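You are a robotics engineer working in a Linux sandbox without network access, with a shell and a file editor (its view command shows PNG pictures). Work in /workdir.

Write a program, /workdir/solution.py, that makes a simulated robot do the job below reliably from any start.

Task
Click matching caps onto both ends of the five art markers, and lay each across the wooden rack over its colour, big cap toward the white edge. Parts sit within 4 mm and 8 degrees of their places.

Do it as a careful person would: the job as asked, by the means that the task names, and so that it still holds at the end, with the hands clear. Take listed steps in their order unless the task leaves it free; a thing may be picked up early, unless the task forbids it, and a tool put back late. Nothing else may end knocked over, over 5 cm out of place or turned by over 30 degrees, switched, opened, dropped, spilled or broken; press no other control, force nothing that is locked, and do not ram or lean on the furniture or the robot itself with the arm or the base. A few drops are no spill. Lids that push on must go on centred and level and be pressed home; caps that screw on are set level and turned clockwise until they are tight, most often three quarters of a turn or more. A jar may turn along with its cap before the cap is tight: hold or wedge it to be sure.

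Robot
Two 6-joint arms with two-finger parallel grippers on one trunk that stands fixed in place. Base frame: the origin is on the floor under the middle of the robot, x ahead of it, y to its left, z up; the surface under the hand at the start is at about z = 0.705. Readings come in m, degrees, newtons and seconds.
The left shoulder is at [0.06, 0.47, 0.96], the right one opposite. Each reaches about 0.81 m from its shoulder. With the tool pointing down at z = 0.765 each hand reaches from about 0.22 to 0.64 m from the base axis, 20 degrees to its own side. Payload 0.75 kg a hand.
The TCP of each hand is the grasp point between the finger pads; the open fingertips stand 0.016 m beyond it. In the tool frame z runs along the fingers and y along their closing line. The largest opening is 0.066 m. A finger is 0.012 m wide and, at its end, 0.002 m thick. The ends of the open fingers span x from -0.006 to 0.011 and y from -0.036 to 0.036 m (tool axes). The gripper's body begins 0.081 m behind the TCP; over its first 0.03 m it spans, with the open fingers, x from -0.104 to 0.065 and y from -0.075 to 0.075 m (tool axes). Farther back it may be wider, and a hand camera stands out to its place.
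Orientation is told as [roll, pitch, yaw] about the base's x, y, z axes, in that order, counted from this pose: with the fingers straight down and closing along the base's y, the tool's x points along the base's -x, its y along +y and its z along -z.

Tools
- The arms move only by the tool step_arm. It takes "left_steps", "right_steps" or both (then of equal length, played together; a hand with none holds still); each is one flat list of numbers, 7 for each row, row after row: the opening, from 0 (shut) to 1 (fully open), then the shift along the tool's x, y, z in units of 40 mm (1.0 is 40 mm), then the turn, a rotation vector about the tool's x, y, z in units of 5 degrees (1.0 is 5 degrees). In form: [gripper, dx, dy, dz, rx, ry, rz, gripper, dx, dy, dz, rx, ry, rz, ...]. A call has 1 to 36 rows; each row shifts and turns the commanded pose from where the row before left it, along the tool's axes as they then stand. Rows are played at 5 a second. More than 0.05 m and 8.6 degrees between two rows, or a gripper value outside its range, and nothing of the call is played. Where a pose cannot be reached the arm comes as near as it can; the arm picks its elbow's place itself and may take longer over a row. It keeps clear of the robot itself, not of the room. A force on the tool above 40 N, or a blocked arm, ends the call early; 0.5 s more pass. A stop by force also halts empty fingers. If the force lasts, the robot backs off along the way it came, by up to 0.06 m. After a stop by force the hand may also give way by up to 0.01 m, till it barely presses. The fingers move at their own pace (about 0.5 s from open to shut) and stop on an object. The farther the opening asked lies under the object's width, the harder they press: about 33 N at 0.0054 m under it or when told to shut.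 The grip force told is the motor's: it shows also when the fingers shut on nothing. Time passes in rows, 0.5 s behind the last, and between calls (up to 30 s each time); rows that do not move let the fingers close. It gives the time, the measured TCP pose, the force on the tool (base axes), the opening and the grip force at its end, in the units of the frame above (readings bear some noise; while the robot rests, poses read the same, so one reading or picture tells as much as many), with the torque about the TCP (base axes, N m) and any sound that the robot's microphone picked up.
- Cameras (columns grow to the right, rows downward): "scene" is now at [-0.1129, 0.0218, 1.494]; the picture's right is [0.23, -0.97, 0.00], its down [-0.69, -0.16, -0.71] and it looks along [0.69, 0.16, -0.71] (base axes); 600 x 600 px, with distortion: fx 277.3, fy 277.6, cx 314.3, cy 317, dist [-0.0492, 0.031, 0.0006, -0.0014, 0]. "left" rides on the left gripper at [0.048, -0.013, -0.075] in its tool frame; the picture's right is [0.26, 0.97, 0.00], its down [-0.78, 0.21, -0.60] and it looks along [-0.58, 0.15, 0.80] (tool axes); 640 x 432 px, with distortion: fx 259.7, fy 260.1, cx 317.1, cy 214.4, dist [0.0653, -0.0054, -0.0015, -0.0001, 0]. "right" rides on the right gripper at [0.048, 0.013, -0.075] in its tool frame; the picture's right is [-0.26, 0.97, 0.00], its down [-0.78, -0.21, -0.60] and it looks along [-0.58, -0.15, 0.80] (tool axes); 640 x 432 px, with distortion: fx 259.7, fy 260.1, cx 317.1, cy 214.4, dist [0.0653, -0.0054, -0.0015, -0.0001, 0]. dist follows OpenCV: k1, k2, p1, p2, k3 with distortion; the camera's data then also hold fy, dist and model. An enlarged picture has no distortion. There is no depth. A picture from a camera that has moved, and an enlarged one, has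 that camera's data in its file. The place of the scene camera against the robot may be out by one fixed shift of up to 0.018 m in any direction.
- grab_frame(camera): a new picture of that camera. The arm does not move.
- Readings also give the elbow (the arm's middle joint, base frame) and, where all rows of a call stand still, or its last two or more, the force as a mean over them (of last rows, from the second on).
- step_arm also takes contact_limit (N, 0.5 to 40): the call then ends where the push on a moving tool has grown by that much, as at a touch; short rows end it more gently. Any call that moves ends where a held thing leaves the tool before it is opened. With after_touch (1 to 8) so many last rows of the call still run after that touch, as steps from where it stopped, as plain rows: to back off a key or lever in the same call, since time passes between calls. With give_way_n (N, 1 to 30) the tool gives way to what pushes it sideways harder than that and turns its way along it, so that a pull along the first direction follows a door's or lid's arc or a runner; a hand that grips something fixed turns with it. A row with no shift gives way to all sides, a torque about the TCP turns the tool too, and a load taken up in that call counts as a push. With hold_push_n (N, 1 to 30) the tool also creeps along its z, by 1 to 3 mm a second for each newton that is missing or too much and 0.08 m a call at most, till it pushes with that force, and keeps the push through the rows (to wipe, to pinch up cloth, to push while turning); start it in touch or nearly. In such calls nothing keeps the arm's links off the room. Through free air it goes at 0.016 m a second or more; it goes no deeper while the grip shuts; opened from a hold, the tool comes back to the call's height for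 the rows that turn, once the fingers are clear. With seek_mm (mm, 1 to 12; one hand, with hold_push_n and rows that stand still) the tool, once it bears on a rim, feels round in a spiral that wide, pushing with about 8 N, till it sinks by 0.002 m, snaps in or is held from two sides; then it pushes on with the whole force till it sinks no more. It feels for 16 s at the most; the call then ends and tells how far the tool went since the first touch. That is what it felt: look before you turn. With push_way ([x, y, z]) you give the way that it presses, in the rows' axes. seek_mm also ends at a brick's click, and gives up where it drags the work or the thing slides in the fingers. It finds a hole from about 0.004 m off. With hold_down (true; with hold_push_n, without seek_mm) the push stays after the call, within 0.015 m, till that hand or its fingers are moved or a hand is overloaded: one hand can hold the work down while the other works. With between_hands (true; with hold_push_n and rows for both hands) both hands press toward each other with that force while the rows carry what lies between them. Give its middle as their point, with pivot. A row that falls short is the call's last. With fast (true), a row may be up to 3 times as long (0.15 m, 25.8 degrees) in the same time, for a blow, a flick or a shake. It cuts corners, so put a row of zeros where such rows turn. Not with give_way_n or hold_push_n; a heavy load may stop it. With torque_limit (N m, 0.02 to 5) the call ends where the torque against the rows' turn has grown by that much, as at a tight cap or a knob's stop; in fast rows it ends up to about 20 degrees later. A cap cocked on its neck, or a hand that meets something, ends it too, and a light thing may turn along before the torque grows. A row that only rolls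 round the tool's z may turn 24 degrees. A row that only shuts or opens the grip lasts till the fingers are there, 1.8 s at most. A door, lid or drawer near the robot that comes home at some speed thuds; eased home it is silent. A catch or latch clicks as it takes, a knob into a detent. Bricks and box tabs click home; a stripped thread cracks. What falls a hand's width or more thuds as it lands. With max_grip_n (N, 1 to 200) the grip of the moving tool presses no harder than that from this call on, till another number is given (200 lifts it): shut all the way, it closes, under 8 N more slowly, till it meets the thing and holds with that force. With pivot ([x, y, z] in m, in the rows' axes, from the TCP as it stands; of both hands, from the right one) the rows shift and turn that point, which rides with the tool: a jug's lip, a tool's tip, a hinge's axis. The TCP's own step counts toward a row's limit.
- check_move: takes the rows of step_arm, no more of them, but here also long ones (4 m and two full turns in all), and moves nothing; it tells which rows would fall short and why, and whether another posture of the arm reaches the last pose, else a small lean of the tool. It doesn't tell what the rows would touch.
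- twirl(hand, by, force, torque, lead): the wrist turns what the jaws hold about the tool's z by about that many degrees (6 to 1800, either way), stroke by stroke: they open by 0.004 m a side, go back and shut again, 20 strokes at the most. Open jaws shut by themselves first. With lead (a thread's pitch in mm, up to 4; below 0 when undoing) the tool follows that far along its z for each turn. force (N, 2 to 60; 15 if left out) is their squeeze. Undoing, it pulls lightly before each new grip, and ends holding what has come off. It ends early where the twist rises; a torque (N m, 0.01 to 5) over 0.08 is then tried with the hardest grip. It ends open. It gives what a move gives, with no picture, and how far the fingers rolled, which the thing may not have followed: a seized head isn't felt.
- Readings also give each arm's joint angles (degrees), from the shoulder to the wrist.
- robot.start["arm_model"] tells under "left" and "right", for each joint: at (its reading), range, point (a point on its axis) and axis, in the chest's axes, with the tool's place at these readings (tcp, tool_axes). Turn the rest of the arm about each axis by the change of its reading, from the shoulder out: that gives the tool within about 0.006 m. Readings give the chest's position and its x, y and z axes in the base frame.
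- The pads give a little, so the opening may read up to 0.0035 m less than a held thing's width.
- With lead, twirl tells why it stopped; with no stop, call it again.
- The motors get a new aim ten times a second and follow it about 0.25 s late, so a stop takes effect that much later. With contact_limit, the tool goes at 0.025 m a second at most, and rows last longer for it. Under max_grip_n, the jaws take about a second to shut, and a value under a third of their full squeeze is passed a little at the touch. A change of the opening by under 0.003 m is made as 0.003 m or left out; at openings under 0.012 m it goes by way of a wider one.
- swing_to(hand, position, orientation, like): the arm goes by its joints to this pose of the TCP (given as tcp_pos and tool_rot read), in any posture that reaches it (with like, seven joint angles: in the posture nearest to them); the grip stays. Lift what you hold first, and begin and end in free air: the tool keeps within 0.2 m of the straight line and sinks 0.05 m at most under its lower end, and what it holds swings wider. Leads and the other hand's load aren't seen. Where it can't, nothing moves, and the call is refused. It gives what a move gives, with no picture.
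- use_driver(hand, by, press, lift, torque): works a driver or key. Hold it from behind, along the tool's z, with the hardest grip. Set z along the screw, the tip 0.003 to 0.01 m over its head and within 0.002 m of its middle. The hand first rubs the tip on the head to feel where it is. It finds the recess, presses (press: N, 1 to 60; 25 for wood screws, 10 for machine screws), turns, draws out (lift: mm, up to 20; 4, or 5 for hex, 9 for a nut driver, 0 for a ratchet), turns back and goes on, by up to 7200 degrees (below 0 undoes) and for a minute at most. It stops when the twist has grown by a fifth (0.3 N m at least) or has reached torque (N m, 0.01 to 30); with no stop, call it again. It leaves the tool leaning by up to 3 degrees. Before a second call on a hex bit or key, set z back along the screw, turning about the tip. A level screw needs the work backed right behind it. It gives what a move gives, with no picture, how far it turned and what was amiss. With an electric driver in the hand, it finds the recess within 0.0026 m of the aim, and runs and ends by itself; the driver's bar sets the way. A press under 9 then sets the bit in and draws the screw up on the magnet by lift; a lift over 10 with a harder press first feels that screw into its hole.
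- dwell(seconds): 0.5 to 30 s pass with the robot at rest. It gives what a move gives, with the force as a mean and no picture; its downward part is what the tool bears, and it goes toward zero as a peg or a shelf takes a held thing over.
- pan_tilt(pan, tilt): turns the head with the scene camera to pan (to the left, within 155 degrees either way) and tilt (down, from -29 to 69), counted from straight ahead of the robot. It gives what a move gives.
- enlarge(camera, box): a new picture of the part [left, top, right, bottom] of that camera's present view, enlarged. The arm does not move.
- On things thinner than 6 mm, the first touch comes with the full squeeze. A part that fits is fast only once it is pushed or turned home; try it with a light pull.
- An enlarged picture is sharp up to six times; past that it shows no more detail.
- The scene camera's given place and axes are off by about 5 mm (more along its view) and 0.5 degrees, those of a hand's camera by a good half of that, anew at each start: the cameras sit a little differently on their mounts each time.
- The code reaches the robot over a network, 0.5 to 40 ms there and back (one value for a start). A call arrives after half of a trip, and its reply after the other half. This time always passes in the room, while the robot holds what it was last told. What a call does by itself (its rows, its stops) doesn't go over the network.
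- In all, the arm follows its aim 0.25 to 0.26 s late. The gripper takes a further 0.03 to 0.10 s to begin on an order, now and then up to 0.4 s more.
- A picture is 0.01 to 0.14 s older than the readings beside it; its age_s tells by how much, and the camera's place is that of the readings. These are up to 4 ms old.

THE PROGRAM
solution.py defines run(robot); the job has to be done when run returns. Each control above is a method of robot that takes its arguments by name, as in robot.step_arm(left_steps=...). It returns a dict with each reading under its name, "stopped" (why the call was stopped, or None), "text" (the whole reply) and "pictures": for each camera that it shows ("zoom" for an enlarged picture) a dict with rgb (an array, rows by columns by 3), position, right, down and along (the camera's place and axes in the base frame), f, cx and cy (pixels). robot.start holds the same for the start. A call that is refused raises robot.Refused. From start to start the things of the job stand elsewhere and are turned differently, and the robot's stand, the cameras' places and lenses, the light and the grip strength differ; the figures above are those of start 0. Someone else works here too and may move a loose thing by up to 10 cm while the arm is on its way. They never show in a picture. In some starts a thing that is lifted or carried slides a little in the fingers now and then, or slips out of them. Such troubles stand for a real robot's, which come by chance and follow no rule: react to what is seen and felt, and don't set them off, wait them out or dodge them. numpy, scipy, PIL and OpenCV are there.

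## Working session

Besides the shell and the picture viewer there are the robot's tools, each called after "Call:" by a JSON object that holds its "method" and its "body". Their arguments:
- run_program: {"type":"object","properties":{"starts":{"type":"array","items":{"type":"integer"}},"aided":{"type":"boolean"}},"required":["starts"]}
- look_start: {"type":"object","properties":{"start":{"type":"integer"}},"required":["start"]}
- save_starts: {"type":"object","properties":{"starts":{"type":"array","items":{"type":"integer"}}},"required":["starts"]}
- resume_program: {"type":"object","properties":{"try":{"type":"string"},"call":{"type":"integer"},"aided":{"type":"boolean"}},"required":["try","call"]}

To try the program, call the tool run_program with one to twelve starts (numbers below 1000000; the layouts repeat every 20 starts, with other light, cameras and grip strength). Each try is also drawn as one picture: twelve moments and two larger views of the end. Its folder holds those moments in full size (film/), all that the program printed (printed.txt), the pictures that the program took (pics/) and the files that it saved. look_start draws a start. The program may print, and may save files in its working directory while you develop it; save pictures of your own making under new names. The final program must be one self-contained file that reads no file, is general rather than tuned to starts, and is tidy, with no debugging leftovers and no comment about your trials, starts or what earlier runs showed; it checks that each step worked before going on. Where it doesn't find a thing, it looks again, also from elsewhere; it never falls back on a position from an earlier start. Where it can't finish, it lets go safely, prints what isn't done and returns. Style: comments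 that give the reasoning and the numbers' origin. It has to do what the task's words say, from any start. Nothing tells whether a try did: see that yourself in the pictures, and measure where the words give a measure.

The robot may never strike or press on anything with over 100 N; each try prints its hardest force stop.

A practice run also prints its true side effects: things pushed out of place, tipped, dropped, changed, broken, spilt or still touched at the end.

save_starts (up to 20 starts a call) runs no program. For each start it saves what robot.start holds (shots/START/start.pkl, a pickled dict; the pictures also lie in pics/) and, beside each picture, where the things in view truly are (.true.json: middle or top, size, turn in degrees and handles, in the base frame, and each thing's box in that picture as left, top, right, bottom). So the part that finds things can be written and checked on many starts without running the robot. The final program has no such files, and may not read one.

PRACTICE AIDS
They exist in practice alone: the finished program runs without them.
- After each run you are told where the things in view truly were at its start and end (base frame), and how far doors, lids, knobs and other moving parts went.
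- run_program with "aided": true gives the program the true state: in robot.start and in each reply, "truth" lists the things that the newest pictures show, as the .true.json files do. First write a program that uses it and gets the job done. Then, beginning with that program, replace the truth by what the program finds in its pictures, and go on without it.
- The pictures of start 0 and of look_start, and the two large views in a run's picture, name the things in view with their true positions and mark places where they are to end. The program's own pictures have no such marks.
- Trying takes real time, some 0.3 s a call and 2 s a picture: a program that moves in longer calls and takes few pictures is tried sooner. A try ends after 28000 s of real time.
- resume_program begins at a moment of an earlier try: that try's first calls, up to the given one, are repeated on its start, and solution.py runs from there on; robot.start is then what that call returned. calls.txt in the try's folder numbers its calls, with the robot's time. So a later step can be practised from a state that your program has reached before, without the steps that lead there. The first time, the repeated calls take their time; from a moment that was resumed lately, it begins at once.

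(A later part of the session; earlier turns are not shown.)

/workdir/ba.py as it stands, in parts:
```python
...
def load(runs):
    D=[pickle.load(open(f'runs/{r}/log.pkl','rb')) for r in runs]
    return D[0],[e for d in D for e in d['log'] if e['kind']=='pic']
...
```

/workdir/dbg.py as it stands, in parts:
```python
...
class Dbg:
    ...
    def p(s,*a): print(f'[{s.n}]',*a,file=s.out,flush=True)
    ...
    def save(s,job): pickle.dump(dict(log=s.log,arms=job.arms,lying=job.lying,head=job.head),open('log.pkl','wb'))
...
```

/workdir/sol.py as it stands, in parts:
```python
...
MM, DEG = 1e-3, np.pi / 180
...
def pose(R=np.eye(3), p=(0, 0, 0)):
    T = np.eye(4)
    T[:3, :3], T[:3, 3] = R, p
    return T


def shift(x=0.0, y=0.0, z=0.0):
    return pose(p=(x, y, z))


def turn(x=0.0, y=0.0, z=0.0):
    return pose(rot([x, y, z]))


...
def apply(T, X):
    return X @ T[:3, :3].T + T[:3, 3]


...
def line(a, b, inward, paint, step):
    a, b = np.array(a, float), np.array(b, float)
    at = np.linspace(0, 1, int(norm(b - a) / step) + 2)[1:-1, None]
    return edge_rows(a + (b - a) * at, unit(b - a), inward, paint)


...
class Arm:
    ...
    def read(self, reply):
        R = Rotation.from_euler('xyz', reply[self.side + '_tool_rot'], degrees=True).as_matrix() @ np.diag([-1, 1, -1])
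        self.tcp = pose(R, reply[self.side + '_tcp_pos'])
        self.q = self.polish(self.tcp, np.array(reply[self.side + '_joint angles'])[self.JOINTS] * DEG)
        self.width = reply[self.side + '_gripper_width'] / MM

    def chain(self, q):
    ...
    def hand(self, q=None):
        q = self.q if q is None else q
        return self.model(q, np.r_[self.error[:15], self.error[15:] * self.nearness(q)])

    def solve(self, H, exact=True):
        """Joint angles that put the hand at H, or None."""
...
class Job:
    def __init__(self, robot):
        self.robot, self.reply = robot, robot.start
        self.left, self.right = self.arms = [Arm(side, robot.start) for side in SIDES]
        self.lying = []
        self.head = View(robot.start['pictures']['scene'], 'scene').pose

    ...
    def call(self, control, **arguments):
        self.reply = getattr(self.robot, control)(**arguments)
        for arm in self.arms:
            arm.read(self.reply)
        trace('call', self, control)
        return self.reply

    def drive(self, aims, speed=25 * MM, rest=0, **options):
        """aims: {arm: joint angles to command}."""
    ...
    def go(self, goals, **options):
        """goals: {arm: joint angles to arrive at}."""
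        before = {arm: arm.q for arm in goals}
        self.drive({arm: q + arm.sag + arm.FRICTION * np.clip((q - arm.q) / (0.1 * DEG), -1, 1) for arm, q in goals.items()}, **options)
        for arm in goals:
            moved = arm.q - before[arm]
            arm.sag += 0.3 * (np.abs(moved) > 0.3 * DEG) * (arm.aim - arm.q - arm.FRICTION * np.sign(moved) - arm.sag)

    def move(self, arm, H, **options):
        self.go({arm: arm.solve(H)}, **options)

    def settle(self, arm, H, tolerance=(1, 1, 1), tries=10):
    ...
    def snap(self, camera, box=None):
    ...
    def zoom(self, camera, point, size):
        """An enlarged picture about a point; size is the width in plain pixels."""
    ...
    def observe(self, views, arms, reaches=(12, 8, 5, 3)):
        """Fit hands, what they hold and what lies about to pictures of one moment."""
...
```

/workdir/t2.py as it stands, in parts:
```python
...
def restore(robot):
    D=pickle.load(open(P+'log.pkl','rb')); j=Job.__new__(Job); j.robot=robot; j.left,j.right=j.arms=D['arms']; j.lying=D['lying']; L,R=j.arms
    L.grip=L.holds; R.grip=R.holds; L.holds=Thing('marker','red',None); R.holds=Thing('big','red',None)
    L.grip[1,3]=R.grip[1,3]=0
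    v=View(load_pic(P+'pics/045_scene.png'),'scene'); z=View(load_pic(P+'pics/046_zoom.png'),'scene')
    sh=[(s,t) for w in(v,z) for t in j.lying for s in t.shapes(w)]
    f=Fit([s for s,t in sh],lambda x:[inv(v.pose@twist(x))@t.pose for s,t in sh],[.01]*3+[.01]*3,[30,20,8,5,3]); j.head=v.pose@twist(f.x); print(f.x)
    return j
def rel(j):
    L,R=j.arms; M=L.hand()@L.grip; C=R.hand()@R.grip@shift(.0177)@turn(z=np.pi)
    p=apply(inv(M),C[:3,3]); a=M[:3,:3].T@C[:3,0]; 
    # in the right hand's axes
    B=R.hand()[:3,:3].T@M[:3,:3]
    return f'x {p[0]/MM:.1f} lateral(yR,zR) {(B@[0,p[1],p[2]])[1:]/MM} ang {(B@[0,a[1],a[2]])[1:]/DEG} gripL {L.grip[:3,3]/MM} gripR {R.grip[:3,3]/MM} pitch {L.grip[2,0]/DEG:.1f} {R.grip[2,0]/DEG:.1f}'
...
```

View /workdir/m.png

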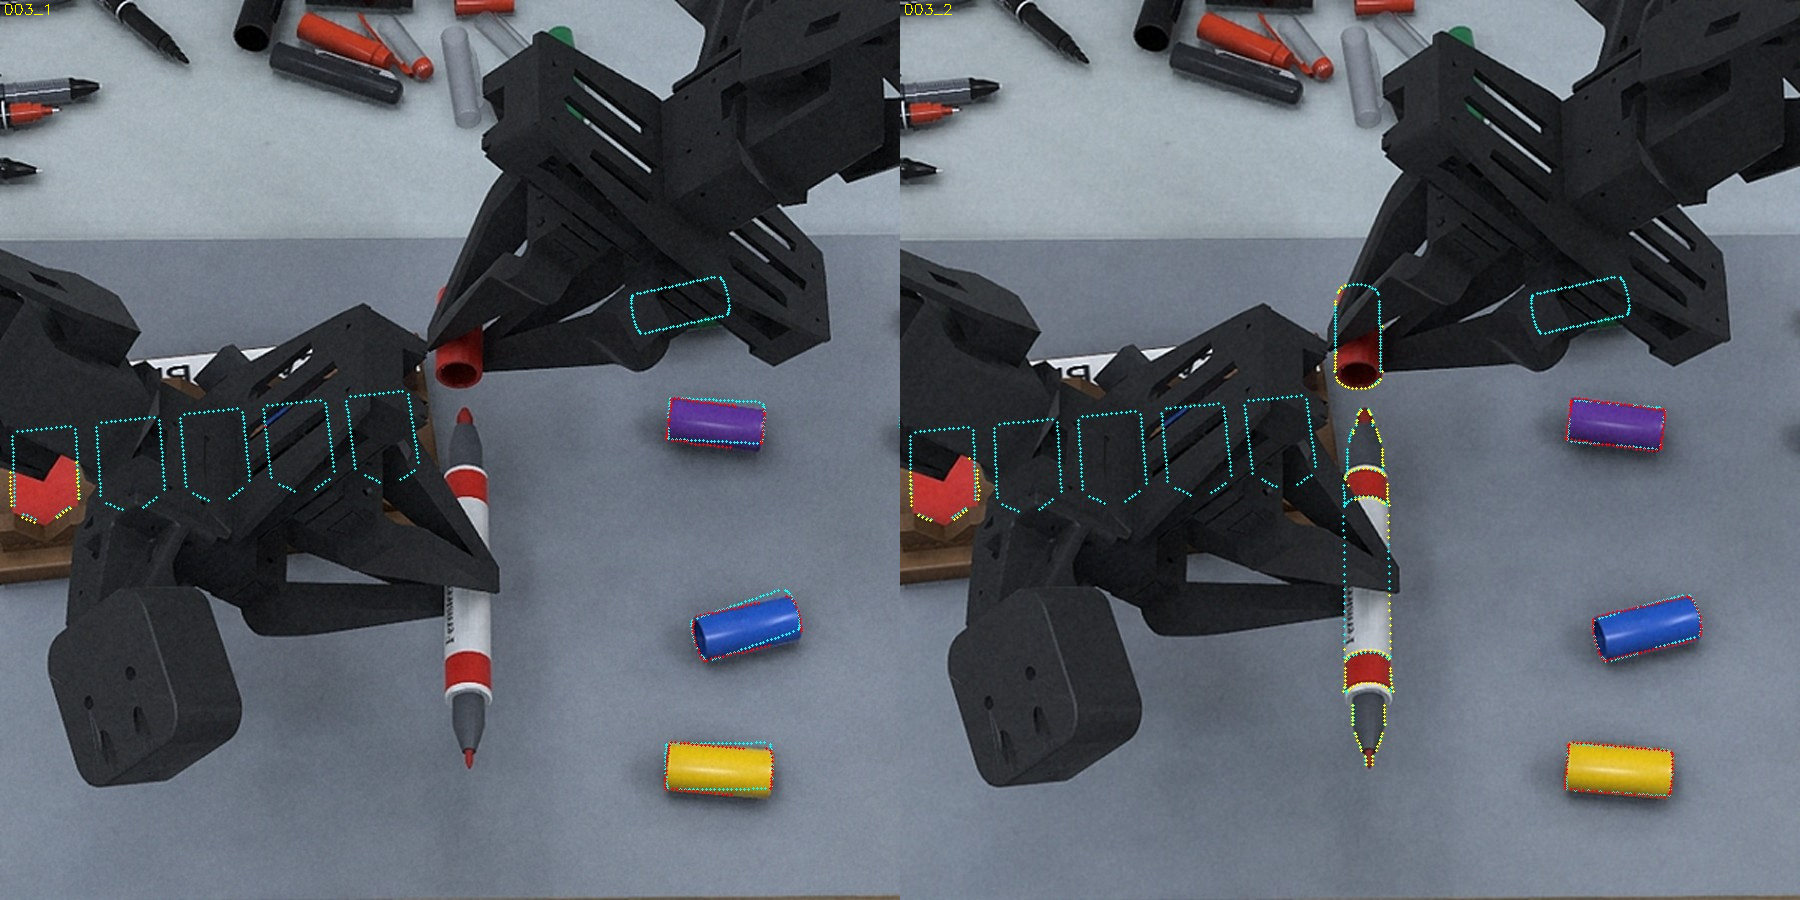

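```bash
cd /workdir; cat > solution.py <<'E'
import sys; sys.path.insert(0,'/workdir')
from t2 import *
def run(robot):
    d=Dbg(); j=restore(robot); L,R=j.arms
    def see():
        mouth=apply(R.hand()@R.grip,np.array([.02,0,0]))
        j.observe([j.snap('left'),j.snap('right'),j.zoom('scene',mouth-[.03,0,0],100)],j.arms,(12,8,5,3)); d.p(rel(j))
    def goal(x): 
        M=L.hand()@L.grip; C=R.hand()@R.grip; a=-M[:3,0]; Rm=rot(np.cross(C[:3,0],a))@C[:3,:3]
        return pose(Rm,apply(M,np.array([x*MM+.0177,0,0])))@inv(R.grip)
    def state():
        r=j.reply; d.p('F',r['left_contact_force'],r['right_contact_force'],'w',L.width,R.width,'lagL',(L.aim-L.q)/DEG,'lagR',(R.aim-R.q)/DEG,'\n     ',rel(j),[l for l in r['text'].split('\n') if not l.startswith(('left','right','chest','head','clock'))])
    try:
        j.call('dwell',seconds=0.5); see()
        j.settle(R,goal(80),(2,.7,.7)); see()
        j.settle(R,goal(70),(2,.7,.7)); see()
        H=goal(70); a=(L.hand()@L.grip)[:3,0]; base=R.aim-R.q
        j.move(R,shift(*(-a*.004))@H,speed=.005,rest=1); state(); lag=R.aim-R.solve(shift(*(-a*.004))@H)
        for k,s in enumerate(range(8,80,4)):
            j.drive({R:R.solve(shift(*(-a*s*MM))@H)+lag},speed=.003,rest=2); state()
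            if k%4==3: see()
            if j.reply['stopped']: break
        see()
    finally: d.save(j)
E
```

```text
(no output)
```

Call:
{"method": "resume_program", "body": {"try": "009_start0", "call": 40, "aided": true}}

```text
start 0: the program crashed; ended at 49 s after 3 calls; force stops 0; side effects: art red is still touched; art red/cap is still touched; picture: runs/010_start0/film.png
truly, at the start (base frame, m): wooden marker rack middle [0.455, 0.094, 0.726], turned 7.0 degrees; red art marker middle [0.472, 0.295, 0.721], turned 92.0 degrees; yellow art marker middle [0.381, 0.29, 0.721], turned 101.0 degrees; green art marker middle [0.32, 0.275, 0.721], turned 93.0 degrees; blue art marker middle [0.529, 0.28, 0.721], turned 99.0 degrees; purple art marker middle [0.427, 0.27, 0.721], turned 97.0 degrees; big red art marker cap middle [0.42, -0.083, 0.722], turned 101.0 degrees; small red art marker cap middle [0.36, -0.191, 0.721], turned 105.0 degrees; big yellow art marker cap middle [0.314, -0.088, 0.722], turned 90.0 degrees; small yellow art marker cap middle [0.518, -0.195, 0.721], turned 82.0 degrees; big green art marker cap middle [0.523, -0.088, 0.722], turned 105.0 degrees; small green art marker cap middle [0.417, -0.2, 0.721], turned 86.0 degrees; big blue art marker cap middle [0.372, -0.102, 0.722], turned 111.0 degrees; small blue art marker cap middle [0.463, -0.185, 0.721], turned 100.0 degrees; big purple art marker cap middle [0.465, -0.098, 0.722], turned 86.0 degrees; small purple art marker cap middle [0.316, -0.197, 0.721], turned 90.0 degrees
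truly, at the end (base frame, m): wooden marker rack middle [0.455, 0.094, 0.726], turned 7.0 degrees; red art marker middle [0.361, -0.001, 0.79], turned -91.0 degrees; yellow art marker middle [0.381, 0.29, 0.721], turned 100.0 degrees; green art marker middle [0.32, 0.275, 0.721], turned 92.0 degrees; blue art marker middle [0.529, 0.28, 0.721], turned 98.0 degrees; purple art marker middle [0.427, 0.27, 0.721], turned 96.0 degrees; big red art marker cap middle [0.452, 0.001, 0.793], turned 88.0 degrees; small red art marker cap middle [0.36, -0.191, 0.721], turned 105.0 degrees; big yellow art marker cap middle [0.314, -0.088, 0.722], turned 89.0 degrees; small yellow art marker cap middle [0.518, -0.195, 0.721], turned 82.0 degrees; big green art marker cap middle [0.523, -0.088, 0.722], turned 103.0 degrees; small green art marker cap middle [0.417, -0.2, 0.721], turned 86.0 degrees; big blue art marker cap middle [0.372, -0.102, 0.722], turned 109.0 degrees; small blue art marker cap middle [0.463, -0.185, 0.721], turned 100.0 degrees; big purple art marker cap middle [0.465, -0.098, 0.722], turned 85.0 degrees; small purple art marker cap middle [0.316, -0.197, 0.721], turned 90.0 degrees
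[-0.01 -0.01  0.   -0.01  0.01  0.01]
Traceback (most recent call last):
  File "solution.py", line 14, in run
    j.call('dwell',seconds=0.5); see()
                                 ~~~^^
  File "solution.py", line 7, in see
    j.observe([j.snap('left'),j.snap('right'),j.zoom('scene',mouth-[.03,0,0],100)],j.arms,(12,8,5,3)); d.p(rel(j))
                                              ~~~~~~^^^^^^^^^^^^^^^^^^^^^^^^^^^^^
  File "/workdir/sol.py", line 475, in zoom
    eye, plain = self.camera(camera), self.robot.start['pictures'][camera]
                                      ~~~~~~~~~~~~~~~~~~~~~~~~~~~~^^^^^^^^
KeyError: 'scene'
```

```bash
cd /workdir; python3 - <<'E'
s=open('sol.py').read()
s=s.replace("self.robot.start['pictures'][camera]","self.plain[camera]").replace("        self.lying = []\n","        self.lying, self.plain = [], robot.start['pictures']\n")
open('sol.py','w').write(s)
s=open('t2.py').read()
s=s.replace("    L.grip=L.holds","    j.plain=pickle.load(open('/workdir/shots/0/start.pkl','rb'))['pictures']\n    L.grip=L.holds")
open('t2.py','w').write(s)
E
```

```text
(no output)
```

Call:
{"method": "resume_program", "body": {"try": "009_start0", "call": 40, "aided": true}}

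```text
start 0: the program ran to its end; ended at 93 s after 57 calls; force stops 0; side effects: art red is still touched; art red/cap is still touched; picture: runs/011_start0/film.png
truly, at the start (base frame, m): wooden marker rack middle [0.455, 0.094, 0.726], turned 7.0 degrees; red art marker middle [0.472, 0.295, 0.721], turned 92.0 degrees; yellow art marker middle [0.381, 0.29, 0.721], turned 101.0 degrees; green art marker middle [0.32, 0.275, 0.721], turned 93.0 degrees; blue art marker middle [0.529, 0.28, 0.721], turned 99.0 degrees; purple art marker middle [0.427, 0.27, 0.721], turned 97.0 degrees; big red art marker cap middle [0.42, -0.083, 0.722], turned 101.0 degrees; small red art marker cap middle [0.36, -0.191, 0.721], turned 105.0 degrees; big yellow art marker cap middle [0.314, -0.088, 0.722], turned 90.0 degrees; small yellow art marker cap middle [0.518, -0.195, 0.721], turned 82.0 degrees; big green art marker cap middle [0.523, -0.088, 0.722], turned 105.0 degrees; small green art marker cap middle [0.417, -0.2, 0.721], turned 86.0 degrees; big blue art marker cap middle [0.372, -0.102, 0.722], turned 111.0 degrees; small blue art marker cap middle [0.463, -0.185, 0.721], turned 100.0 degrees; big purple art marker cap middle [0.465, -0.098, 0.722], turned 86.0 degrees; small purple art marker cap middle [0.316, -0.197, 0.721], turned 90.0 degrees
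truly, at the end (base frame, m): wooden marker rack middle [0.455, 0.094, 0.726], turned 7.0 degrees; red art marker middle [0.334, -0.012, 0.789], turned -86.0 degrees; yellow art marker middle [0.381, 0.29, 0.721], turned 100.0 degrees; green art marker middle [0.32, 0.275, 0.721], turned 92.0 degrees; blue art marker middle [0.529, 0.28, 0.721], turned 98.0 degrees; purple art marker middle [0.427, 0.27, 0.721], turned 96.0 degrees; big red art marker cap middle [0.388, -0.013, 0.792], turned 85.0 degrees; small red art marker cap middle [0.36, -0.191, 0.721], turned 105.0 degrees; big yellow art marker cap middle [0.314, -0.088, 0.722], turned 89.0 degrees; big green art marker cap middle [0.523, -0.088, 0.722], turned 103.0 degrees; small green art marker cap middle [0.417, -0.2, 0.721], turned 86.0 degrees; big blue art marker cap middle [0.372, -0.102, 0.722], turned 109.0 degrees; small blue art marker cap middle [0.463, -0.185, 0.721], turned 100.0 degrees; big purple art marker cap middle [0.465, -0.098, 0.722], turned 85.0 degrees; small purple art marker cap middle [0.316, -0.197, 0.721], turned 90.0 degrees; grey craft board middle [0.42, 0.08, 0.709], turned -90.0 degrees
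[-0.01 -0.01  0.   -0.01  0.01  0.01]
```

```bash
cd /workdir; cat runs/011*/out.txt | cut -c1-330
```

```text
[4] obs left [ 0.29 -0.74 -0.11  0.12  1.   -0.26] sd [0.25 0.27 0.37] right [ 0.29 -0.01 -1.97 -0.11 -0.91  0.23] sd [0.27 0.21 0.19] <red marker> [ 0.57  0.14 -0.6  -0.81 -0.17] l97/160 r16/37 s113/188 <big red cap> [-1.42  0.05  0.32  0.06 -0.6 ] r32/76 s26/75 hits 970 2142
[4] x 86.3 lateral(yR,zR) [ 5.07 -1.9 ] ang [ 0.68 -1.89] gripL [1.39 0.15 8.86] gripR [-1.17  0.07  9.42] pitch 1.1 -0.4
[8] settle right 4 [ 0.26 -0.36  0.06] [-0.03  0.77  0.09]
[11] obs left [ 0.2  -0.31  0.11 -0.07 -0.04 -0.04] sd [0.2  0.21 0.29] right [-0.42 -0.16 -0.2  -0.04  0.08  0.07] sd [0.24 0.16 0.21] <red marker> [-0.03 -0.03  0.11 -0.15 -0.05] l97/160 r15/50 s117/188 <big red cap> [-0.49 -0.18  0.88 -0.68 -0.26] r34/76 s23/75 hits 962 2186
[11] x 81.1 lateral(yR,zR) [0.6  0.54] ang [ 0.48 -1.44] gripL [1.36 0.12 8.97] gripR [-1.66 -0.09 10.26] pitch 1.2 0.3
[20] settle right 9 [0.74 0.3  0.34] [ 0.34 -0.52  0.17]
[23] obs left [-0.31  0.27 -0.38  0.03  0.07 -0.08] sd [0.14 0.16 0.23] right [-0.91 -0.33  0.4  -0.11  0.15  0.09] sd [0.14 0.14 0.13] <red marker> [-0.03  0.04  0.14 -0.21  0.  ] l97/160 r38/65 s112/188 <big red cap> [ 0.06 -0.01 -0.13  0.15 -0.  ] r31/76 s19/75 hits 998 2267
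[23] x 72.0 lateral(yR,zR) [-0.36 -0.24] ang [0.22 0.75] gripL [1.33 0.16 9.11] gripR [-1.6  -0.1  10.14] pitch 1.4 0.1
[24] F [-0.1, 0.5, 0.6] [15.0, 10.6, -9.6] w 13.4 15.5 lagL [-0.09 -0.11  0.17  0.22  0.14 -0.28] lagR [ 0.33 -2.08  0.67  0.87 -0.26 -0.61] 
      x 66.9 lateral(yR,zR) [-4.52  0.84] ang [0.16 0.12] gripL [1.33 0.16 9.11] gripR [-1.6  -0.1  10.14] pitch 1.4 0.1 []
[25] F [-1.4, 0.5, 1.0] [15.9, 10.4, -10.5] w 13.4 15.5 lagL [-0.24 -0.12  0.21  0.38  0.04 -0.33] lagR [ 0.54 -2.04  0.69  0.88 -0.14 -0.77] 
      x 66.7 lateral(yR,zR) [-4.24  0.7 ] ang [0.09 0.05] gripL [1.33 0.16 9.11] gripR [-1.6  -0.1  10.14] pitch 1.4 0.1 []
[26] F [-3.2, 0.6, 0.6] [16.6, 9.9, -10.6] w 13.4 15.5 lagL [-0.35 -0.16  0.2   0.3   0.05 -0.26] lagR [ 0.82 -2.17  0.99  1.1  -0.19 -1.06] 
      x 66.7 lateral(yR,zR) [-4.11  0.1 ] ang [-0.04 -0.09] gripL [1.33 0.16 9.11] gripR [-1.6  -0.1  10.14] pitch 1.4 0.1 []
[27] F [-4.4, -1.5, 1.5] [17.6, 10.1, -10.5] w 13.4 15.5 lagL [-0.59 -0.14  0.13  0.07 -0.04  0.02] lagR [ 1.02 -2.12  0.8   0.65  0.12 -0.61] 
      x 67.2 lateral(yR,zR) [-3.96  0.41] ang [ 0.03 -0.3 ] gripL [1.33 0.16 9.11] gripR [-1.6  -0.1  10.14] pitch 1.4 0.1 []
[28] F [-4.3, -0.5, 1.8] [18.7, 10.4, -11.6] w 13.4 15.5 lagL [-0.75 -0.13  0.11  0.07 -0.06  0.05] lagR [ 1.24 -2.11  0.78  0.6   0.18 -0.62] 
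      x 66.7 lateral(yR,zR) [-4.08  0.13] ang [-0.03 -0.37] gripL [1.33 0.16 9.11] gripR [-1.6  -0.1  10.14] pitch 1.4 0.1 []
[31] obs left [-0.14  0.04  0.07  0.07 -0.02 -0.  ] sd [0.16 0.17 0.24] right [-0.11 -0.15  0.52 -0.04 -0.06  0.09] sd [0.17 0.16 0.38] <red marker> [ 0.01  0.11  0.13 -0.2   0.11] l93/160 r33/79 s112/188 <big red cap> [ 1.14  0.1  -0.93 -1.07 -0.15] r25/76 s13/75 hits 933 2284
[31] x 65.8 lateral(yR,zR) [-3.68  0.29] ang [ 0.25 -1.38] gripL [1.34 0.27 9.24] gripR [-0.46  0.01  9.13] pitch 1.6 1.2
[32] F [-5.1, -0.6, 1.6] [20.6, 9.2, -11.7] w 13.4 15.5 lagL [-0.98 -0.12  0.12  0.29 -0.24  0.04] lagR [ 1.4  -2.13  0.73  0.49  0.44 -0.6 ] 
      x 66.2 lateral(yR,zR) [-3.53  0.64] ang [ 0.45 -1.3 ] gripL [1.34 0.27 9.24] gripR [-0.46  0.01  9.13] pitch 1.6 1.2 []
[33] F [-6.2, -0.7, 1.8] [21.7, 9.7, -11.7] w 13.4 15.5 lagL [-1.11 -0.12  0.11  0.33 -0.28  0.05] lagR [ 1.62 -2.12  0.79  0.73  0.49 -0.9 ] 
      x 65.7 lateral(yR,zR) [-3.67  0.22] ang [ 0.38 -1.37] gripL [1.34 0.27 9.24] gripR [-0.46  0.01  9.13] pitch 1.6 1.2 []
[34] F [-6.4, -1.7, 3.1] [21.5, 9.0, -11.9] w 13.4 15.5 lagL [-1.3  -0.14  0.12  0.39 -0.35  0.09] lagR [ 1.85 -2.2   1.01  0.89  0.5  -1.01] 
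      x 66.1 lateral(yR,zR) [-3.09  0.4 ] ang [ 0.52 -1.36] gripL [1.34 0.27 9.24] gripR [-0.46  0.01  9.13] pitch 1.6 1.2 []
[35] F [-8.3, -0.5, 2.2] [23.1, 8.5, -11.8] w 13.4 15.5 lagL [-1.4  -0.15  0.11  0.43 -0.41  0.14] lagR [ 2.09 -2.31  1.13  0.66  0.58 -0.79] 
      x 65.9 lateral(yR,zR) [-3.14  0.34] ang [ 0.52 -1.5 ] gripL [1.34 0.27 9.24] gripR [-0.46  0.01  9.13] pitch 1.6 1.2 []
[38] obs left [ 0.06  0.01 -0.14  0.02  0.03  0.01] sd [0.15 0.17 0.24] right [ 0.03  0.22  0.2  -0.01  0.02 -0.01] sd [0.16 0.16 0.36] <red marker> [ 0.   -0.   -0.14  0.36  0.21] l96/160 r35/79 s114/188 <big red cap> [ 0.26  0.03 -0.47  0.71 -0.04] r28/76 s15/75 hits 891 2260
[38] x 65.6 lateral(yR,zR) [-3.65  0.08] ang [ 0.16 -0.58] gripL [1.34 0.26 9.1 ] gripR [-0.21  0.04  8.69] pitch 1.3 0.5
[39] F [-9.1, -0.5, 3.0] [24.9, 8.5, -12.4] w 13.6 15.5 lagL [-1.54 -0.13  0.03  0.37 -0.44  0.25] lagR [ 2.27 -2.41  1.35  0.72  0.68 -0.9 ] 
      x 65.7 lateral(yR,zR) [-3.49 -0.04] ang [ 0.16 -0.72] gripL [1.34 0.26 9.1 ] gripR [-0.21  0.04  8.69] pitch 1.3 0.5 []
[40] F [-10.7, -2.2, 1.4] [25.3, 8.5, -12.4] w 13.6 15.5 lagL [-1.73 -0.12 -0.01  0.38 -0.51  0.34] lagR [ 2.47 -2.31  1.25  0.62  0.82 -0.81] 
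      x 65.6 lateral(yR,zR) [-3.08 -0.48] ang [ 0.23 -0.79] gripL [1.34 0.26 9.1 ] gripR [-0.21  0.04  8.69] pitch 1.3 0.5 []
[41] F [-12.2, -1.7, 2.5] [26.9, 9.2, -12.1] w 13.6 15.5 lagL [-1.97 -0.13  0.02  0.51 -0.61  0.18] lagR [ 2.58 -2.13  1.15  0.41  0.97 -0.88] 
      x 65.4 lateral(yR,zR) [-1.1  -0.67] ang [ 0.24 -0.93] gripL [1.34 0.26 9.1 ] gripR [-0.21  0.04  8.69] pitch 1.3 0.5 []
[42] F [-11.9, -2.9, 2.2] [27.2, 8.5, -12.0] w 13.6 15.5 lagL [-2.09 -0.16  0.04  0.71 -0.79  0.07] lagR [ 2.69 -2.14  1.31  0.36  1.03 -0.75] 
      x 64.8 lateral(yR,zR) [ 0.35 -0.55] ang [ 0.6  -0.99] gripL [1.34 0.26 9.1 ] gripR [-0.21  0.04  8.69] pitch 1.3 0.5 []
[45] obs left [-0.07  0.26 -0.03  0.02  0.04  0.03] sd [0.14 0.16 0.24] right [-0.02 -0.01 -0.76  0.06 -0.01  0.01] sd [0.14 0.17 0.19] <red marker> [-0.18 -0.03 -0.02  3.3   0.5 ] l100/160 r38/80 s111/188 <big red cap> [-0.32  0.06  0.53 -0.84  0.08] r22/76 s15/75 hits 892 2284
[45] x 65.4 lateral(yR,zR) [-3.42 -0.03] ang [-2.86 -1.57] gripL [1.11 0.22 9.15] gripR [-0.51  0.1   9.18] pitch -2.0 1.3
[46] F [-12.2, -1.4, 1.9] [27.7, 8.8, -11.8] w 13.6 15.5 lagL [-2.24 -0.16 -0.07  0.54 -0.8   0.3 ] lagR [ 2.95 -2.11  1.58  0.75  0.93 -1.2 ] 
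      x 65.9 lateral(yR,zR) [-1.99 -0.47] ang [-2.87 -1.58] gripL [1.11 0.22 9.15] gripR [-0.51  0.1   9.18] pitch -2.0 1.3 []
[47] F [-13.9, -2.7, 2.1] [29.5, 9.8, -12.1] w 13.6 15.5 lagL [-2.45 -0.15 -0.06  0.64 -0.87  0.27] lagR [ 3.05 -2.04  1.6   0.59  1.02 -1.1 ] 
      x 65.3 lateral(yR,zR) [-0.48 -0.08] ang [-2.72 -1.59] gripL [1.11 0.22 9.15] gripR [-0.51  0.1   9.18] pitch -2.0 1.3 []
[48] F [-14.3, -3.4, 1.8] [29.2, 10.1, -10.6] w 13.6 15.5 lagL [-2.6  -0.16 -0.12  0.62 -0.95  0.43] lagR [ 3.08 -1.89  1.77  0.4   1.05 -1.27] 
      x 64.7 lateral(yR,zR) [ 3.14 -0.57] ang [-2.72 -1.61] gripL [1.11 0.22 9.15] gripR [-0.51  0.1   9.18] pitch -2.0 1.3 []
[49] F [-12.7, -2.2, 3.2] [25.4, 11.0, -11.8] w 13.6 15.5 lagL [-2.2  -0.14 -0.15  0.64 -0.78  0.29] lagR [ 2.32 -1.86  1.58  0.36  1.01 -0.48] 
      x 49.8 lateral(yR,zR) [ 3.24 -0.28] ang [-1.95 -1.38] gripL [1.11 0.22 9.15] gripR [-0.51  0.1   9.18] pitch -2.0 1.3 []
[52] obs left [-0.07  0.22 -0.09  0.02 -0.05 -0.02] sd [0.13 0.16 0.24] right [ 0.08 -0.09 -0.26  0.08  0.08  0.01] sd [0.13 0.17 0.15] <red marker> [-0.85 -0.02 -0.09  3.07  0.56] l91/162 r35/90 s96/188 <big red cap> [-1.18  0.16  0.13  0.63  0.2 ] l8/19 r24/76 s11/75 hits 890 2395
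[52] x 51.9 lateral(yR,zR) [ 0.38 -0.14] ang [-5.18 -0.37] gripL [0.21 0.19 9.14] gripR [-1.71  0.25  9.35] pitch -5.1 0.7
[53] F [-13.4, -1.8, 3.8] [26.6, 11.0, -11.5] w 13.6 15.5 lagL [-2.38 -0.19 -0.09  0.82 -0.92  0.27] lagR [ 2.58 -1.78  1.44  0.38  1.01 -0.37] 
      x 51.5 lateral(yR,zR) [ 0.36 -0.18] ang [-4.97 -0.29] gripL [0.21 0.19 9.14] gripR [-1.71  0.25  9.35] pitch -5.1 0.7 []
[54] F [-14.6, -1.5, 3.3] [27.0, 9.7, -12.5] w 13.6 15.5 lagL [-2.51 -0.18 -0.05  0.88 -0.9   0.17] lagR [ 2.86 -1.95  1.87  1.05  0.96 -0.88] 
      x 51.6 lateral(yR,zR) [0.44 0.24] ang [-4.9  -0.35] gripL [0.21 0.19 9.14] gripR [-1.71  0.25  9.35] pitch -5.1 0.7 []
[57] obs left [-0.25 -0.2  -0.27  0.05  0.   -0.06] sd [0.12 0.15 0.23] right [ 0.19  0.16 -0.11 -0.04  0.02  0.16] sd [0.11 0.15 0.13] <red marker> [-0.04 -0.01 -0.08 -0.13 -0.05] l89/162 r34/90 s96/188 <big red cap> [-0.23  0.15  0.06 -0.29  0.21] l11/19 r25/76 s12/75 hits 946 2399
[57] x 51.9 lateral(yR,zR) [ 0.6  -0.07] ang [-5.13 -0.73] gripL [0.18 0.18 9.05] gripR [-1.93  0.39  9.39] pitch -5.0 1.0
```

```bash
cd /workdir/runs/011_start0; ls pics | grep png | tr '\n' ' '; python3 - <<'E'
import cv2,glob,numpy as np
R=sorted(glob.glob('pics/*right.png'))[-7:]; Z=sorted(glob.glob('pics/*zoom.png'))[-7:]
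a=[cv2.resize(cv2.imread(f)[0:250,230:400],(272,400),interpolation=cv2.INTER_CUBIC) for f in R]
b=[cv2.resize(cv2.imread(f)[170:400,220:376],(272,400),interpolation=cv2.INTER_CUBIC) for f in Z]
cv2.imwrite('/workdir/m.png',np.vstack([np.hstack(a),np.hstack(b)]))
E
```

```text
048_zoom.png 050_left.png 051_right.png 052_zoom.png 058_left.png 059_right.png 060_zoom.png 071_left.png 072_right.png 073_zoom.png 081_left.png 082_right.png 083_zoom.png 089_left.png 090_right.png 091_zoom.png 097_left.png 098_right.png 099_zoom.png 105_left.png 106_right.png 107_zoom.png 110_left.png 111_right.png 112_zoom.png 
```

View /workdir/m.png

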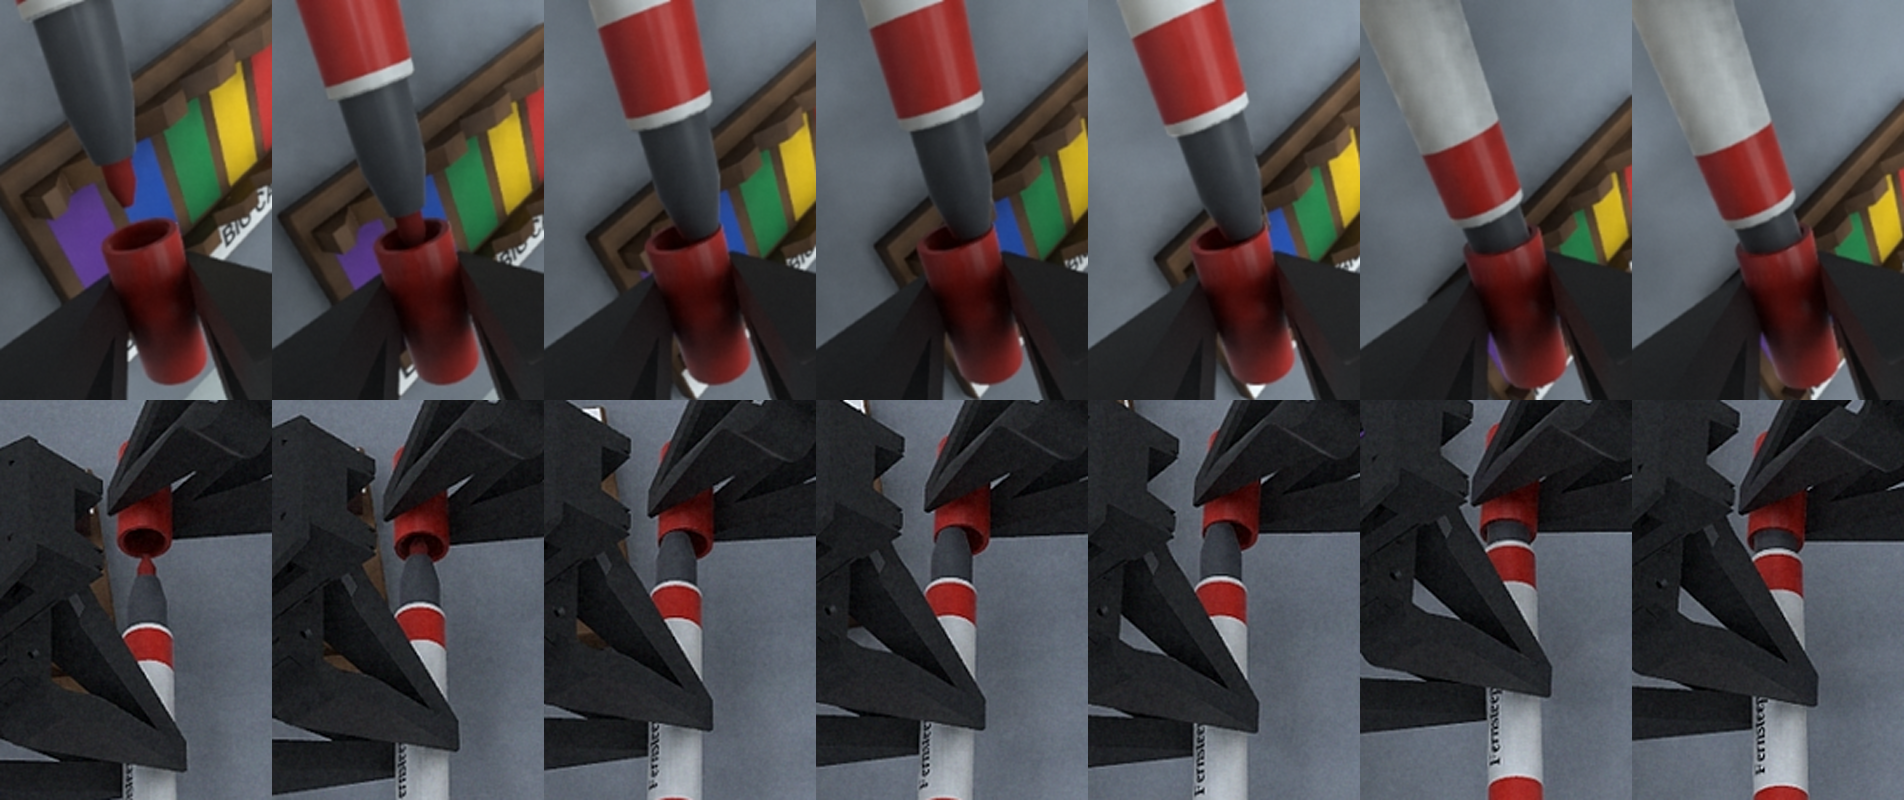

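```bash
cd /workdir; cat > t3.py <<'E'
from dbg import *
import sys
D=pickle.load(open(sys.argv[1]+'/log.pkl','rb')); side=sys.argv[2]; prev=None
for e in D['log']:
    if e['kind']!='call' or not int(sys.argv[3])<=e['n']<=int(sys.argv[4]): continue
    a,q=e['aim'][side]/DEG,e['q'][side]/DEG
    if prev: print(e['n'],'%.1f'%e['r']['clock'],'daim',a-prev[0],'dq',q-prev[1],'lag',a-q,e['r'][side+'_contact_force'],e['r'][side+'_ft_torque'])
    prev=a,q
E
python3 t3.py runs/011_start0 right 0 26;  python3 t3.py runs/009_start0 right 20 40
```

```text
5 51.1 daim [-0.46  1.56  0.61  0.71  1.71 -0.49] dq [-0.12  0.27  0.03  0.07  1.63  0.01] lag [-0.2   0.66  0.56  0.86  0.45 -0.71] [1.2, 1.6, 4.5] [-0.09, -0.28, -0.21]
6 52.2 daim [ 0.49 -1.33  0.36 -0.17 -1.19  0.47] dq [ 0.12 -0.    0.29  0.23 -0.37  0.17] lag [ 0.16 -0.67  0.62  0.46 -0.37 -0.41] [7.3, 5.1, -1.8] [0.07, 0.16, 0.22]
7 53.1 daim [-0.19 -0.01  0.03  0.01 -0.11 -0.33] dq [ 0.01 -0.03  0.07  0.06 -0.1  -0.42] lag [-0.04 -0.65  0.58  0.41 -0.39 -0.32] [5.4, 4.0, -1.5] [0.02, 0.17, 0.18]
8 54.1 daim [ 0.01 -0.02  0.08  0.24 -0.09  0.18] dq [-0.02 -0.03  0.35  0.46 -0.48 -0.35] lag [-0.01 -0.65  0.31  0.18  0.01  0.22] [6.1, 5.2, -1.4] [0.04, 0.13, 0.09]
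12 56.1 daim [ 0.58 -1.87  1.67  1.02  1.14 -0.83] dq [ 0.53 -0.2   0.93  0.    0.81  0.42] lag [ 0.04 -2.32  1.05  1.2   0.34 -1.03] [14.1, 10.7, -9.3] [-0.12, -0.33, -0.19]
13 57.1 daim [-0.34  0.    0.2   0.   -0.33 -0.35] dq [-0.25 -0.05  0.26  0.16  0.23 -0.55] lag [-0.05 -2.27  0.99  1.05 -0.22 -0.82] [14.5, 10.6, -9.6] [-0.04, 0.2, 0.24]
14 58.0 daim [ 0.3   0.    0.    0.   -0.17 -0.06] dq [ 0.15 -0.09  0.24  0.24 -0.31 -0.16] lag [ 0.1  -2.18  0.76  0.81 -0.09 -0.72] [14.2, 11.4, -8.7] [-0.02, 0.2, 0.28]
15 58.9 daim [-0.22  0.    0.    0.    0.38  0.1 ] dq [-0.11 -0.04  0.1   0.21  0.07 -0.28] lag [-0.   -2.13  0.66  0.6   0.23 -0.33] [10.7, 10.9, -9.3] [-0.08, -0.21, -0.25]
16 59.8 daim [-0.33  1.42 -1.43 -0.03  1.12  0.23] dq [-0.24  0.03 -0.75 -0.23  1.16  0.49] lag [-0.09 -0.75 -0.03  0.79  0.19 -0.59] [-3.9, -1.8, -0.5] [-0.05, 0.07, 0.06]
17 60.8 daim [ 0.55 -1.42  1.52  0.03 -1.55 -0.43] dq [ 0.16 -0.09  0.74  0.27 -0.99 -0.62] lag [ 0.3  -2.07  0.75  0.55 -0.37 -0.4 ] [13.9, 10.4, -9.0] [0.08, 0.29, 0.19]
18 61.7 daim [-0.43  1.36 -1.3   0.01  1.25  0.4 ] dq [ 0.01  0.03 -0.18  0.38  0.52 -0.07] lag [-0.13 -0.74 -0.37  0.19  0.36  0.07] [-8.6, -5.4, -0.5] [-0.05, -0.27, -0.23]
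19 62.6 daim [-0.07  0.03 -0.03 -0.31  0.11 -0.06] dq [-0.15  0.01 -0.15 -0.2   0.17 -0.01] lag [-0.05 -0.72 -0.25  0.07  0.3   0.02] [-8.3, -5.2, -1.5] [0.03, -0.23, -0.29]
20 63.5 daim [ 0.23  0.01  0.04 -0.06 -0.1   0.08] dq [ 0.   -0.03  0.03  0.18 -0.06 -0.07] lag [ 0.17 -0.68 -0.24 -0.17  0.26  0.16] [0.3, 0.2, -1.9] [-0.03, -0.01, 0.02]
24 65.4 daim [ 0.65 -2.15  3.04  2.16 -2.11 -2.02] dq [ 0.49 -0.76  2.13  1.12 -1.6  -1.25] lag [ 0.33 -2.08  0.67  0.87 -0.26 -0.61] [15.0, 10.6, -9.6] [0.0, 0.19, 0.3]
25 66.7 daim [ 0.31 -0.46  0.96  0.7  -0.41 -0.62] dq [ 0.1  -0.49  0.95  0.69 -0.53 -0.46] lag [ 0.54 -2.04  0.69  0.88 -0.14 -0.77] [15.9, 10.4, -10.5] [0.03, 0.17, 0.21]
26 68.0 daim [ 0.31 -0.45  0.95  0.71 -0.4  -0.62] dq [ 0.04 -0.33  0.64  0.49 -0.36 -0.34] lag [ 0.82 -2.17  0.99  1.1  -0.19 -1.06] [16.6, 9.9, -10.6] [0.01, 0.21, 0.25]
21 32.0 daim [ -13.59   -3.72   15.45   58.2   -26.57 -135.94] dq [ -13.6    -3.83   14.4    58.05  -25.73 -136.11] lag [ 0.   -1.91  0.43  0.52 -0.33 -0.31] [16.9, 9.8, -6.7] [-0.04, 0.15, 0.29]
22 34.1 daim [ 6.37 11.34 -5.33  5.4  -6.64 -2.48] dq [ 6.21  8.85 -4.48  5.46 -7.14 -2.73] lag [ 0.17  0.58 -0.43  0.46  0.18 -0.06] [-12.3, -9.7, 4.9] [-0.04, 0.19, 0.31]
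23 35.5 daim [0. 0. 0. 0. 0. 0.] dq [ 0.02  0.07 -0.14 -0.09  0.02  0.12] lag [ 0.15  0.52 -0.29  0.54  0.16 -0.18] [-11.2, -10.3, 6.5] [-0.02, 0.15, 0.28]
24 36.6 daim [0. 0. 0. 0. 0. 0.] dq [ 0.01  0.04 -0.13 -0.1  -0.03  0.06] lag [ 0.14  0.48 -0.16  0.64  0.2  -0.24] [-9.9, -9.4, 5.1] [-0.02, 0.21, 0.28]
25 37.5 daim [0. 0. 0. 0. 0. 0.] dq [-0.01  0.04 -0.02  0.19  0.01 -0.17] lag [ 0.15  0.44 -0.14  0.45  0.19 -0.07] [-8.4, -8.4, 4.9] [-0.03, 0.13, 0.22]
26 38.4 daim [-0.04 -1.12  1.1  -0.2   0.33  0.51] dq [ 0.06 -0.02 -0.05 -0.62  0.09  1.01] lag [ 0.05 -0.67  1.01  0.87  0.42 -0.57] [4.7, 3.6, -1.3] [0.06, -0.21, -0.25]
27 39.4 daim [ 0.02 -0.01 -0.08 -0.03 -0.17 -0.11] dq [ 0.02 -0.01  0.04 -0.14 -0.03  0.11] lag [ 0.05 -0.67  0.89  0.97  0.28 -0.79] [3.5, 2.2, -1.0] [0.03, -0.2, -0.26]
28 40.3 daim [ 0.01 -0.01  0.01 -0.05 -0.05  0.06] dq [-0.01  0.    0.12  0.13  0.1  -0.17] lag [ 0.07 -0.68  0.78  0.79  0.14 -0.56] [3.6, 4.0, -1.8] [0.04, -0.24, -0.21]
29 41.2 daim [ 0.   -0.    0.03  0.11 -0.27 -0.11] dq [-0.   -0.01  0.05  0.04 -0.02 -0.05] lag [ 0.07 -0.67  0.76  0.85 -0.12 -0.62] [2.9, 3.2, -0.8] [0.02, -0.19, -0.19]
30 42.1 daim [ 0.01 -0.01  0.03  0.04 -0.09 -0.04] dq [-0.01  0.02  0.03  0.05  0.05 -0.  ] lag [ 0.1  -0.7   0.76  0.84 -0.26 -0.66] [5.6, 5.6, -1.3] [-0.06, 0.14, 0.18]
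31 43.0 daim [-0.03  0.02 -0.02  0.02  0.05 -0.02] dq [ 0.03  0.01  0.33  0.62 -0.38 -0.45] lag [ 0.04 -0.69  0.4   0.24  0.17 -0.23] [8.6, 6.5, -1.6] [-0.04, 0.19, 0.27]
32 44.0 daim [-0.12  0.    0.07  0.05  0.55 -0.3 ] dq [-0.04 -0.07  0.28 -0.    0.49 -0.13] lag [-0.03 -0.61  0.19  0.29  0.23 -0.4 ] [6.1, 5.6, -2.3] [-0.09, -0.26, -0.25]
33 44.9 daim [ 0.18 -0.07 -0.49  0.26 -0.79 -0.06] dq [-0.06  0.04 -0.1  -0.   -0.42 -0.22] lag [ 0.21 -0.72 -0.2   0.56 -0.14 -0.23] [0.8, -1.9, -1.5] [0.0, 0.18, 0.32]
34 45.8 daim [0.02 0.03 0.17 0.08 0.56 0.27] dq [ 0.07 -0.03  0.05 -0.14 -0.07  0.43] lag [ 0.16 -0.65 -0.08  0.78  0.5  -0.39] [-2.6, -2.4, -1.7] [0.06, -0.16, -0.16]
38 47.3 daim [0. 0. 0. 0. 0. 0.] dq [ 0.02 -0.02 -0.02  0.46  0.03 -0.06] lag [ 0.14 -0.63 -0.06  0.32  0.46 -0.33] [0.1, 0.3, -1.2] [-0.12, -0.24, -0.23]
```

```bash
cd /workdir; cat > solution.py <<'E'
import sys; sys.path.insert(0,'/workdir')
from dbg import *
def run(robot):
    d=Dbg(); j=Job(robot); L,R=j.arms
    j.go({L:L.solve(pose(np.diag([-1.,1,-1]),[.3,.5,.95]))})
    T=shift(.43,0,.82)@turn(x=45*DEG)@pose(np.diag([-1.,1,-1]))
    j.go({R:R.solve(T)})
    j.call('swing_to',hand='right',position=[.43,0,.82],orientation=[45,0,0]); R.aim=R.solve(T); d.p(j.reply['text'])
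    q0=R.aim.copy()
    def show(tag,q):
        r=j.reply; tau=R.chain(R.q)[1].T@np.r_[r['right_contact_force'],r['right_ft_torque']]
        d.p(tag,'aim',(R.aim-q0)/DEG,'q',(R.q-q0)/DEG,'tau',tau)
    for k in (3,4,5,2,0,1):
        st=0.3 if k==1 else 0.15
        for s in list(range(1,10))+list(range(8,-10,-1))+list(range(-8,1)):
            j.drive({R:q0+np.eye(6)[k]*s*st*DEG},rest=1); show(k,0)
    for s in list(range(1,25)):
        j.drive({R:R.solve(shift(-s*.0005)@T)},rest=1); show('x',0)
    d.save(j)
E
```

```text
(no output)
```

Call:
{"method": "run_program", "body": {"starts": [0]}}

```text
start 0: the program ran to its end; ended at 235 s after 243 calls; force stops 0; side effects: none; picture: runs/012_start0/film.png
truly, at the start (base frame, m): wooden marker rack middle [0.455, 0.094, 0.726], turned 7.0 degrees; red art marker middle [0.472, 0.295, 0.721], turned 92.0 degrees; yellow art marker middle [0.381, 0.29, 0.721], turned 101.0 degrees; green art marker middle [0.32, 0.275, 0.721], turned 93.0 degrees; blue art marker middle [0.529, 0.28, 0.721], turned 99.0 degrees; purple art marker middle [0.427, 0.27, 0.721], turned 97.0 degrees; big red art marker cap middle [0.42, -0.083, 0.722], turned 101.0 degrees; small red art marker cap middle [0.36, -0.191, 0.721], turned 105.0 degrees; big yellow art marker cap middle [0.314, -0.088, 0.722], turned 90.0 degrees; small yellow art marker cap middle [0.518, -0.195, 0.721], turned 82.0 degrees; big green art marker cap middle [0.523, -0.088, 0.722], turned 105.0 degrees; small green art marker cap middle [0.417, -0.2, 0.721], turned 86.0 degrees; big blue art marker cap middle [0.372, -0.102, 0.722], turned 111.0 degrees; small blue art marker cap middle [0.463, -0.185, 0.721], turned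 100.0 degrees; big purple art marker cap middle [0.465, -0.098, 0.722], turned 86.0 degrees; small purple art marker cap middle [0.316, -0.197, 0.721], turned 90.0 degrees
truly, at the end (base frame, m): wooden marker rack middle [0.455, 0.094, 0.726], turned 7.0 degrees; red art marker middle [0.472, 0.295, 0.721], turned 92.0 degrees; yellow art marker middle [0.381, 0.29, 0.721], turned 101.0 degrees; green art marker middle [0.32, 0.275, 0.721], turned 93.0 degrees; blue art marker middle [0.529, 0.28, 0.721], turned 99.0 degrees; purple art marker middle [0.427, 0.27, 0.721], turned 97.0 degrees; big red art marker cap middle [0.42, -0.083, 0.722], turned 101.0 degrees; small red art marker cap middle [0.36, -0.191, 0.721], turned 105.0 degrees; big yellow art marker cap middle [0.314, -0.088, 0.722], turned 90.0 degrees; small yellow art marker cap middle [0.518, -0.195, 0.721], turned 82.0 degrees; small green art marker cap middle [0.417, -0.2, 0.721], turned 86.0 degrees; big blue art marker cap middle [0.372, -0.102, 0.722], turned 111.0 degrees; small blue art marker cap middle [0.463, -0.185, 0.721], turned 100.0 degrees; big purple art marker cap middle [0.465, -0.098, 0.722], turned 86.0 degrees; small purple art marker cap middle [0.316, -0.197, 0.721], turned 90.0 degrees; grey craft board middle [0.42, 0.08, 0.709], turned -90.0 degrees
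```

```bash
cd /workdir; cat > plot.py <<'E'
import cv2,numpy as np
def plot(series,out='m.png',W=1800,H=170,titles=None):
    rows=[]
    for k,ys in enumerate(series):
        im=np.full((H,W,3),255,np.uint8); lo=min(np.min(y) for y in ys); hi=max(np.max(y) for y in ys)+1e-9
        f=lambda y:(H-8-(np.asarray(y)-lo)/(hi-lo)*(H-16))
        cv2.line(im,(0,int(f(0))),(W,int(f(0))),(200,200,200))
        for y,c in zip(ys,[(255,0,0),(0,0,255),(0,160,0),(0,0,0),(200,0,200),(0,180,220)]):
            p=np.c_[np.linspace(5,W-5,len(y)),f(y)].astype(np.int32); cv2.polylines(im,[p],False,c,1,cv2.LINE_AA)
            if len(y)<400:
                for q in p: cv2.circle(im,tuple(q),2,c,-1)
        cv2.putText(im,f'{titles[k] if titles else k} [{lo:.2f},{hi:.2f}]',(5,14),0,.5,(0,0,0)); im[-1]=0; rows.append(im)
    cv2.imwrite(out,np.vstack(rows))
E
python3 - <<'E'
from dbg import *; from plot import *
D=pickle.load(open('runs/012_start0/log.pkl','rb')); E=[e for e in D['log'] if e['kind']=='call'][2:]; R=D['arms'][1]
A=np.array([e['aim']['right'] for e in E[1:]])/DEG; Q=np.array([e['q']['right'] for e in E[1:]])/DEG; q0=A[35].copy()
tau=np.array([R.chain(e['q']['right'])[1].T@np.r_[e['r']['right_contact_force'],e['r']['right_ft_torque']] for e in E[1:]])
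plot([[A[:,k]-q0[k],Q[:,k]-q0[k],-tau[:,k]/[5,8,5,1,1,1][k]] for k in range(6)],H=210)
E
```

```text
(no output)
```

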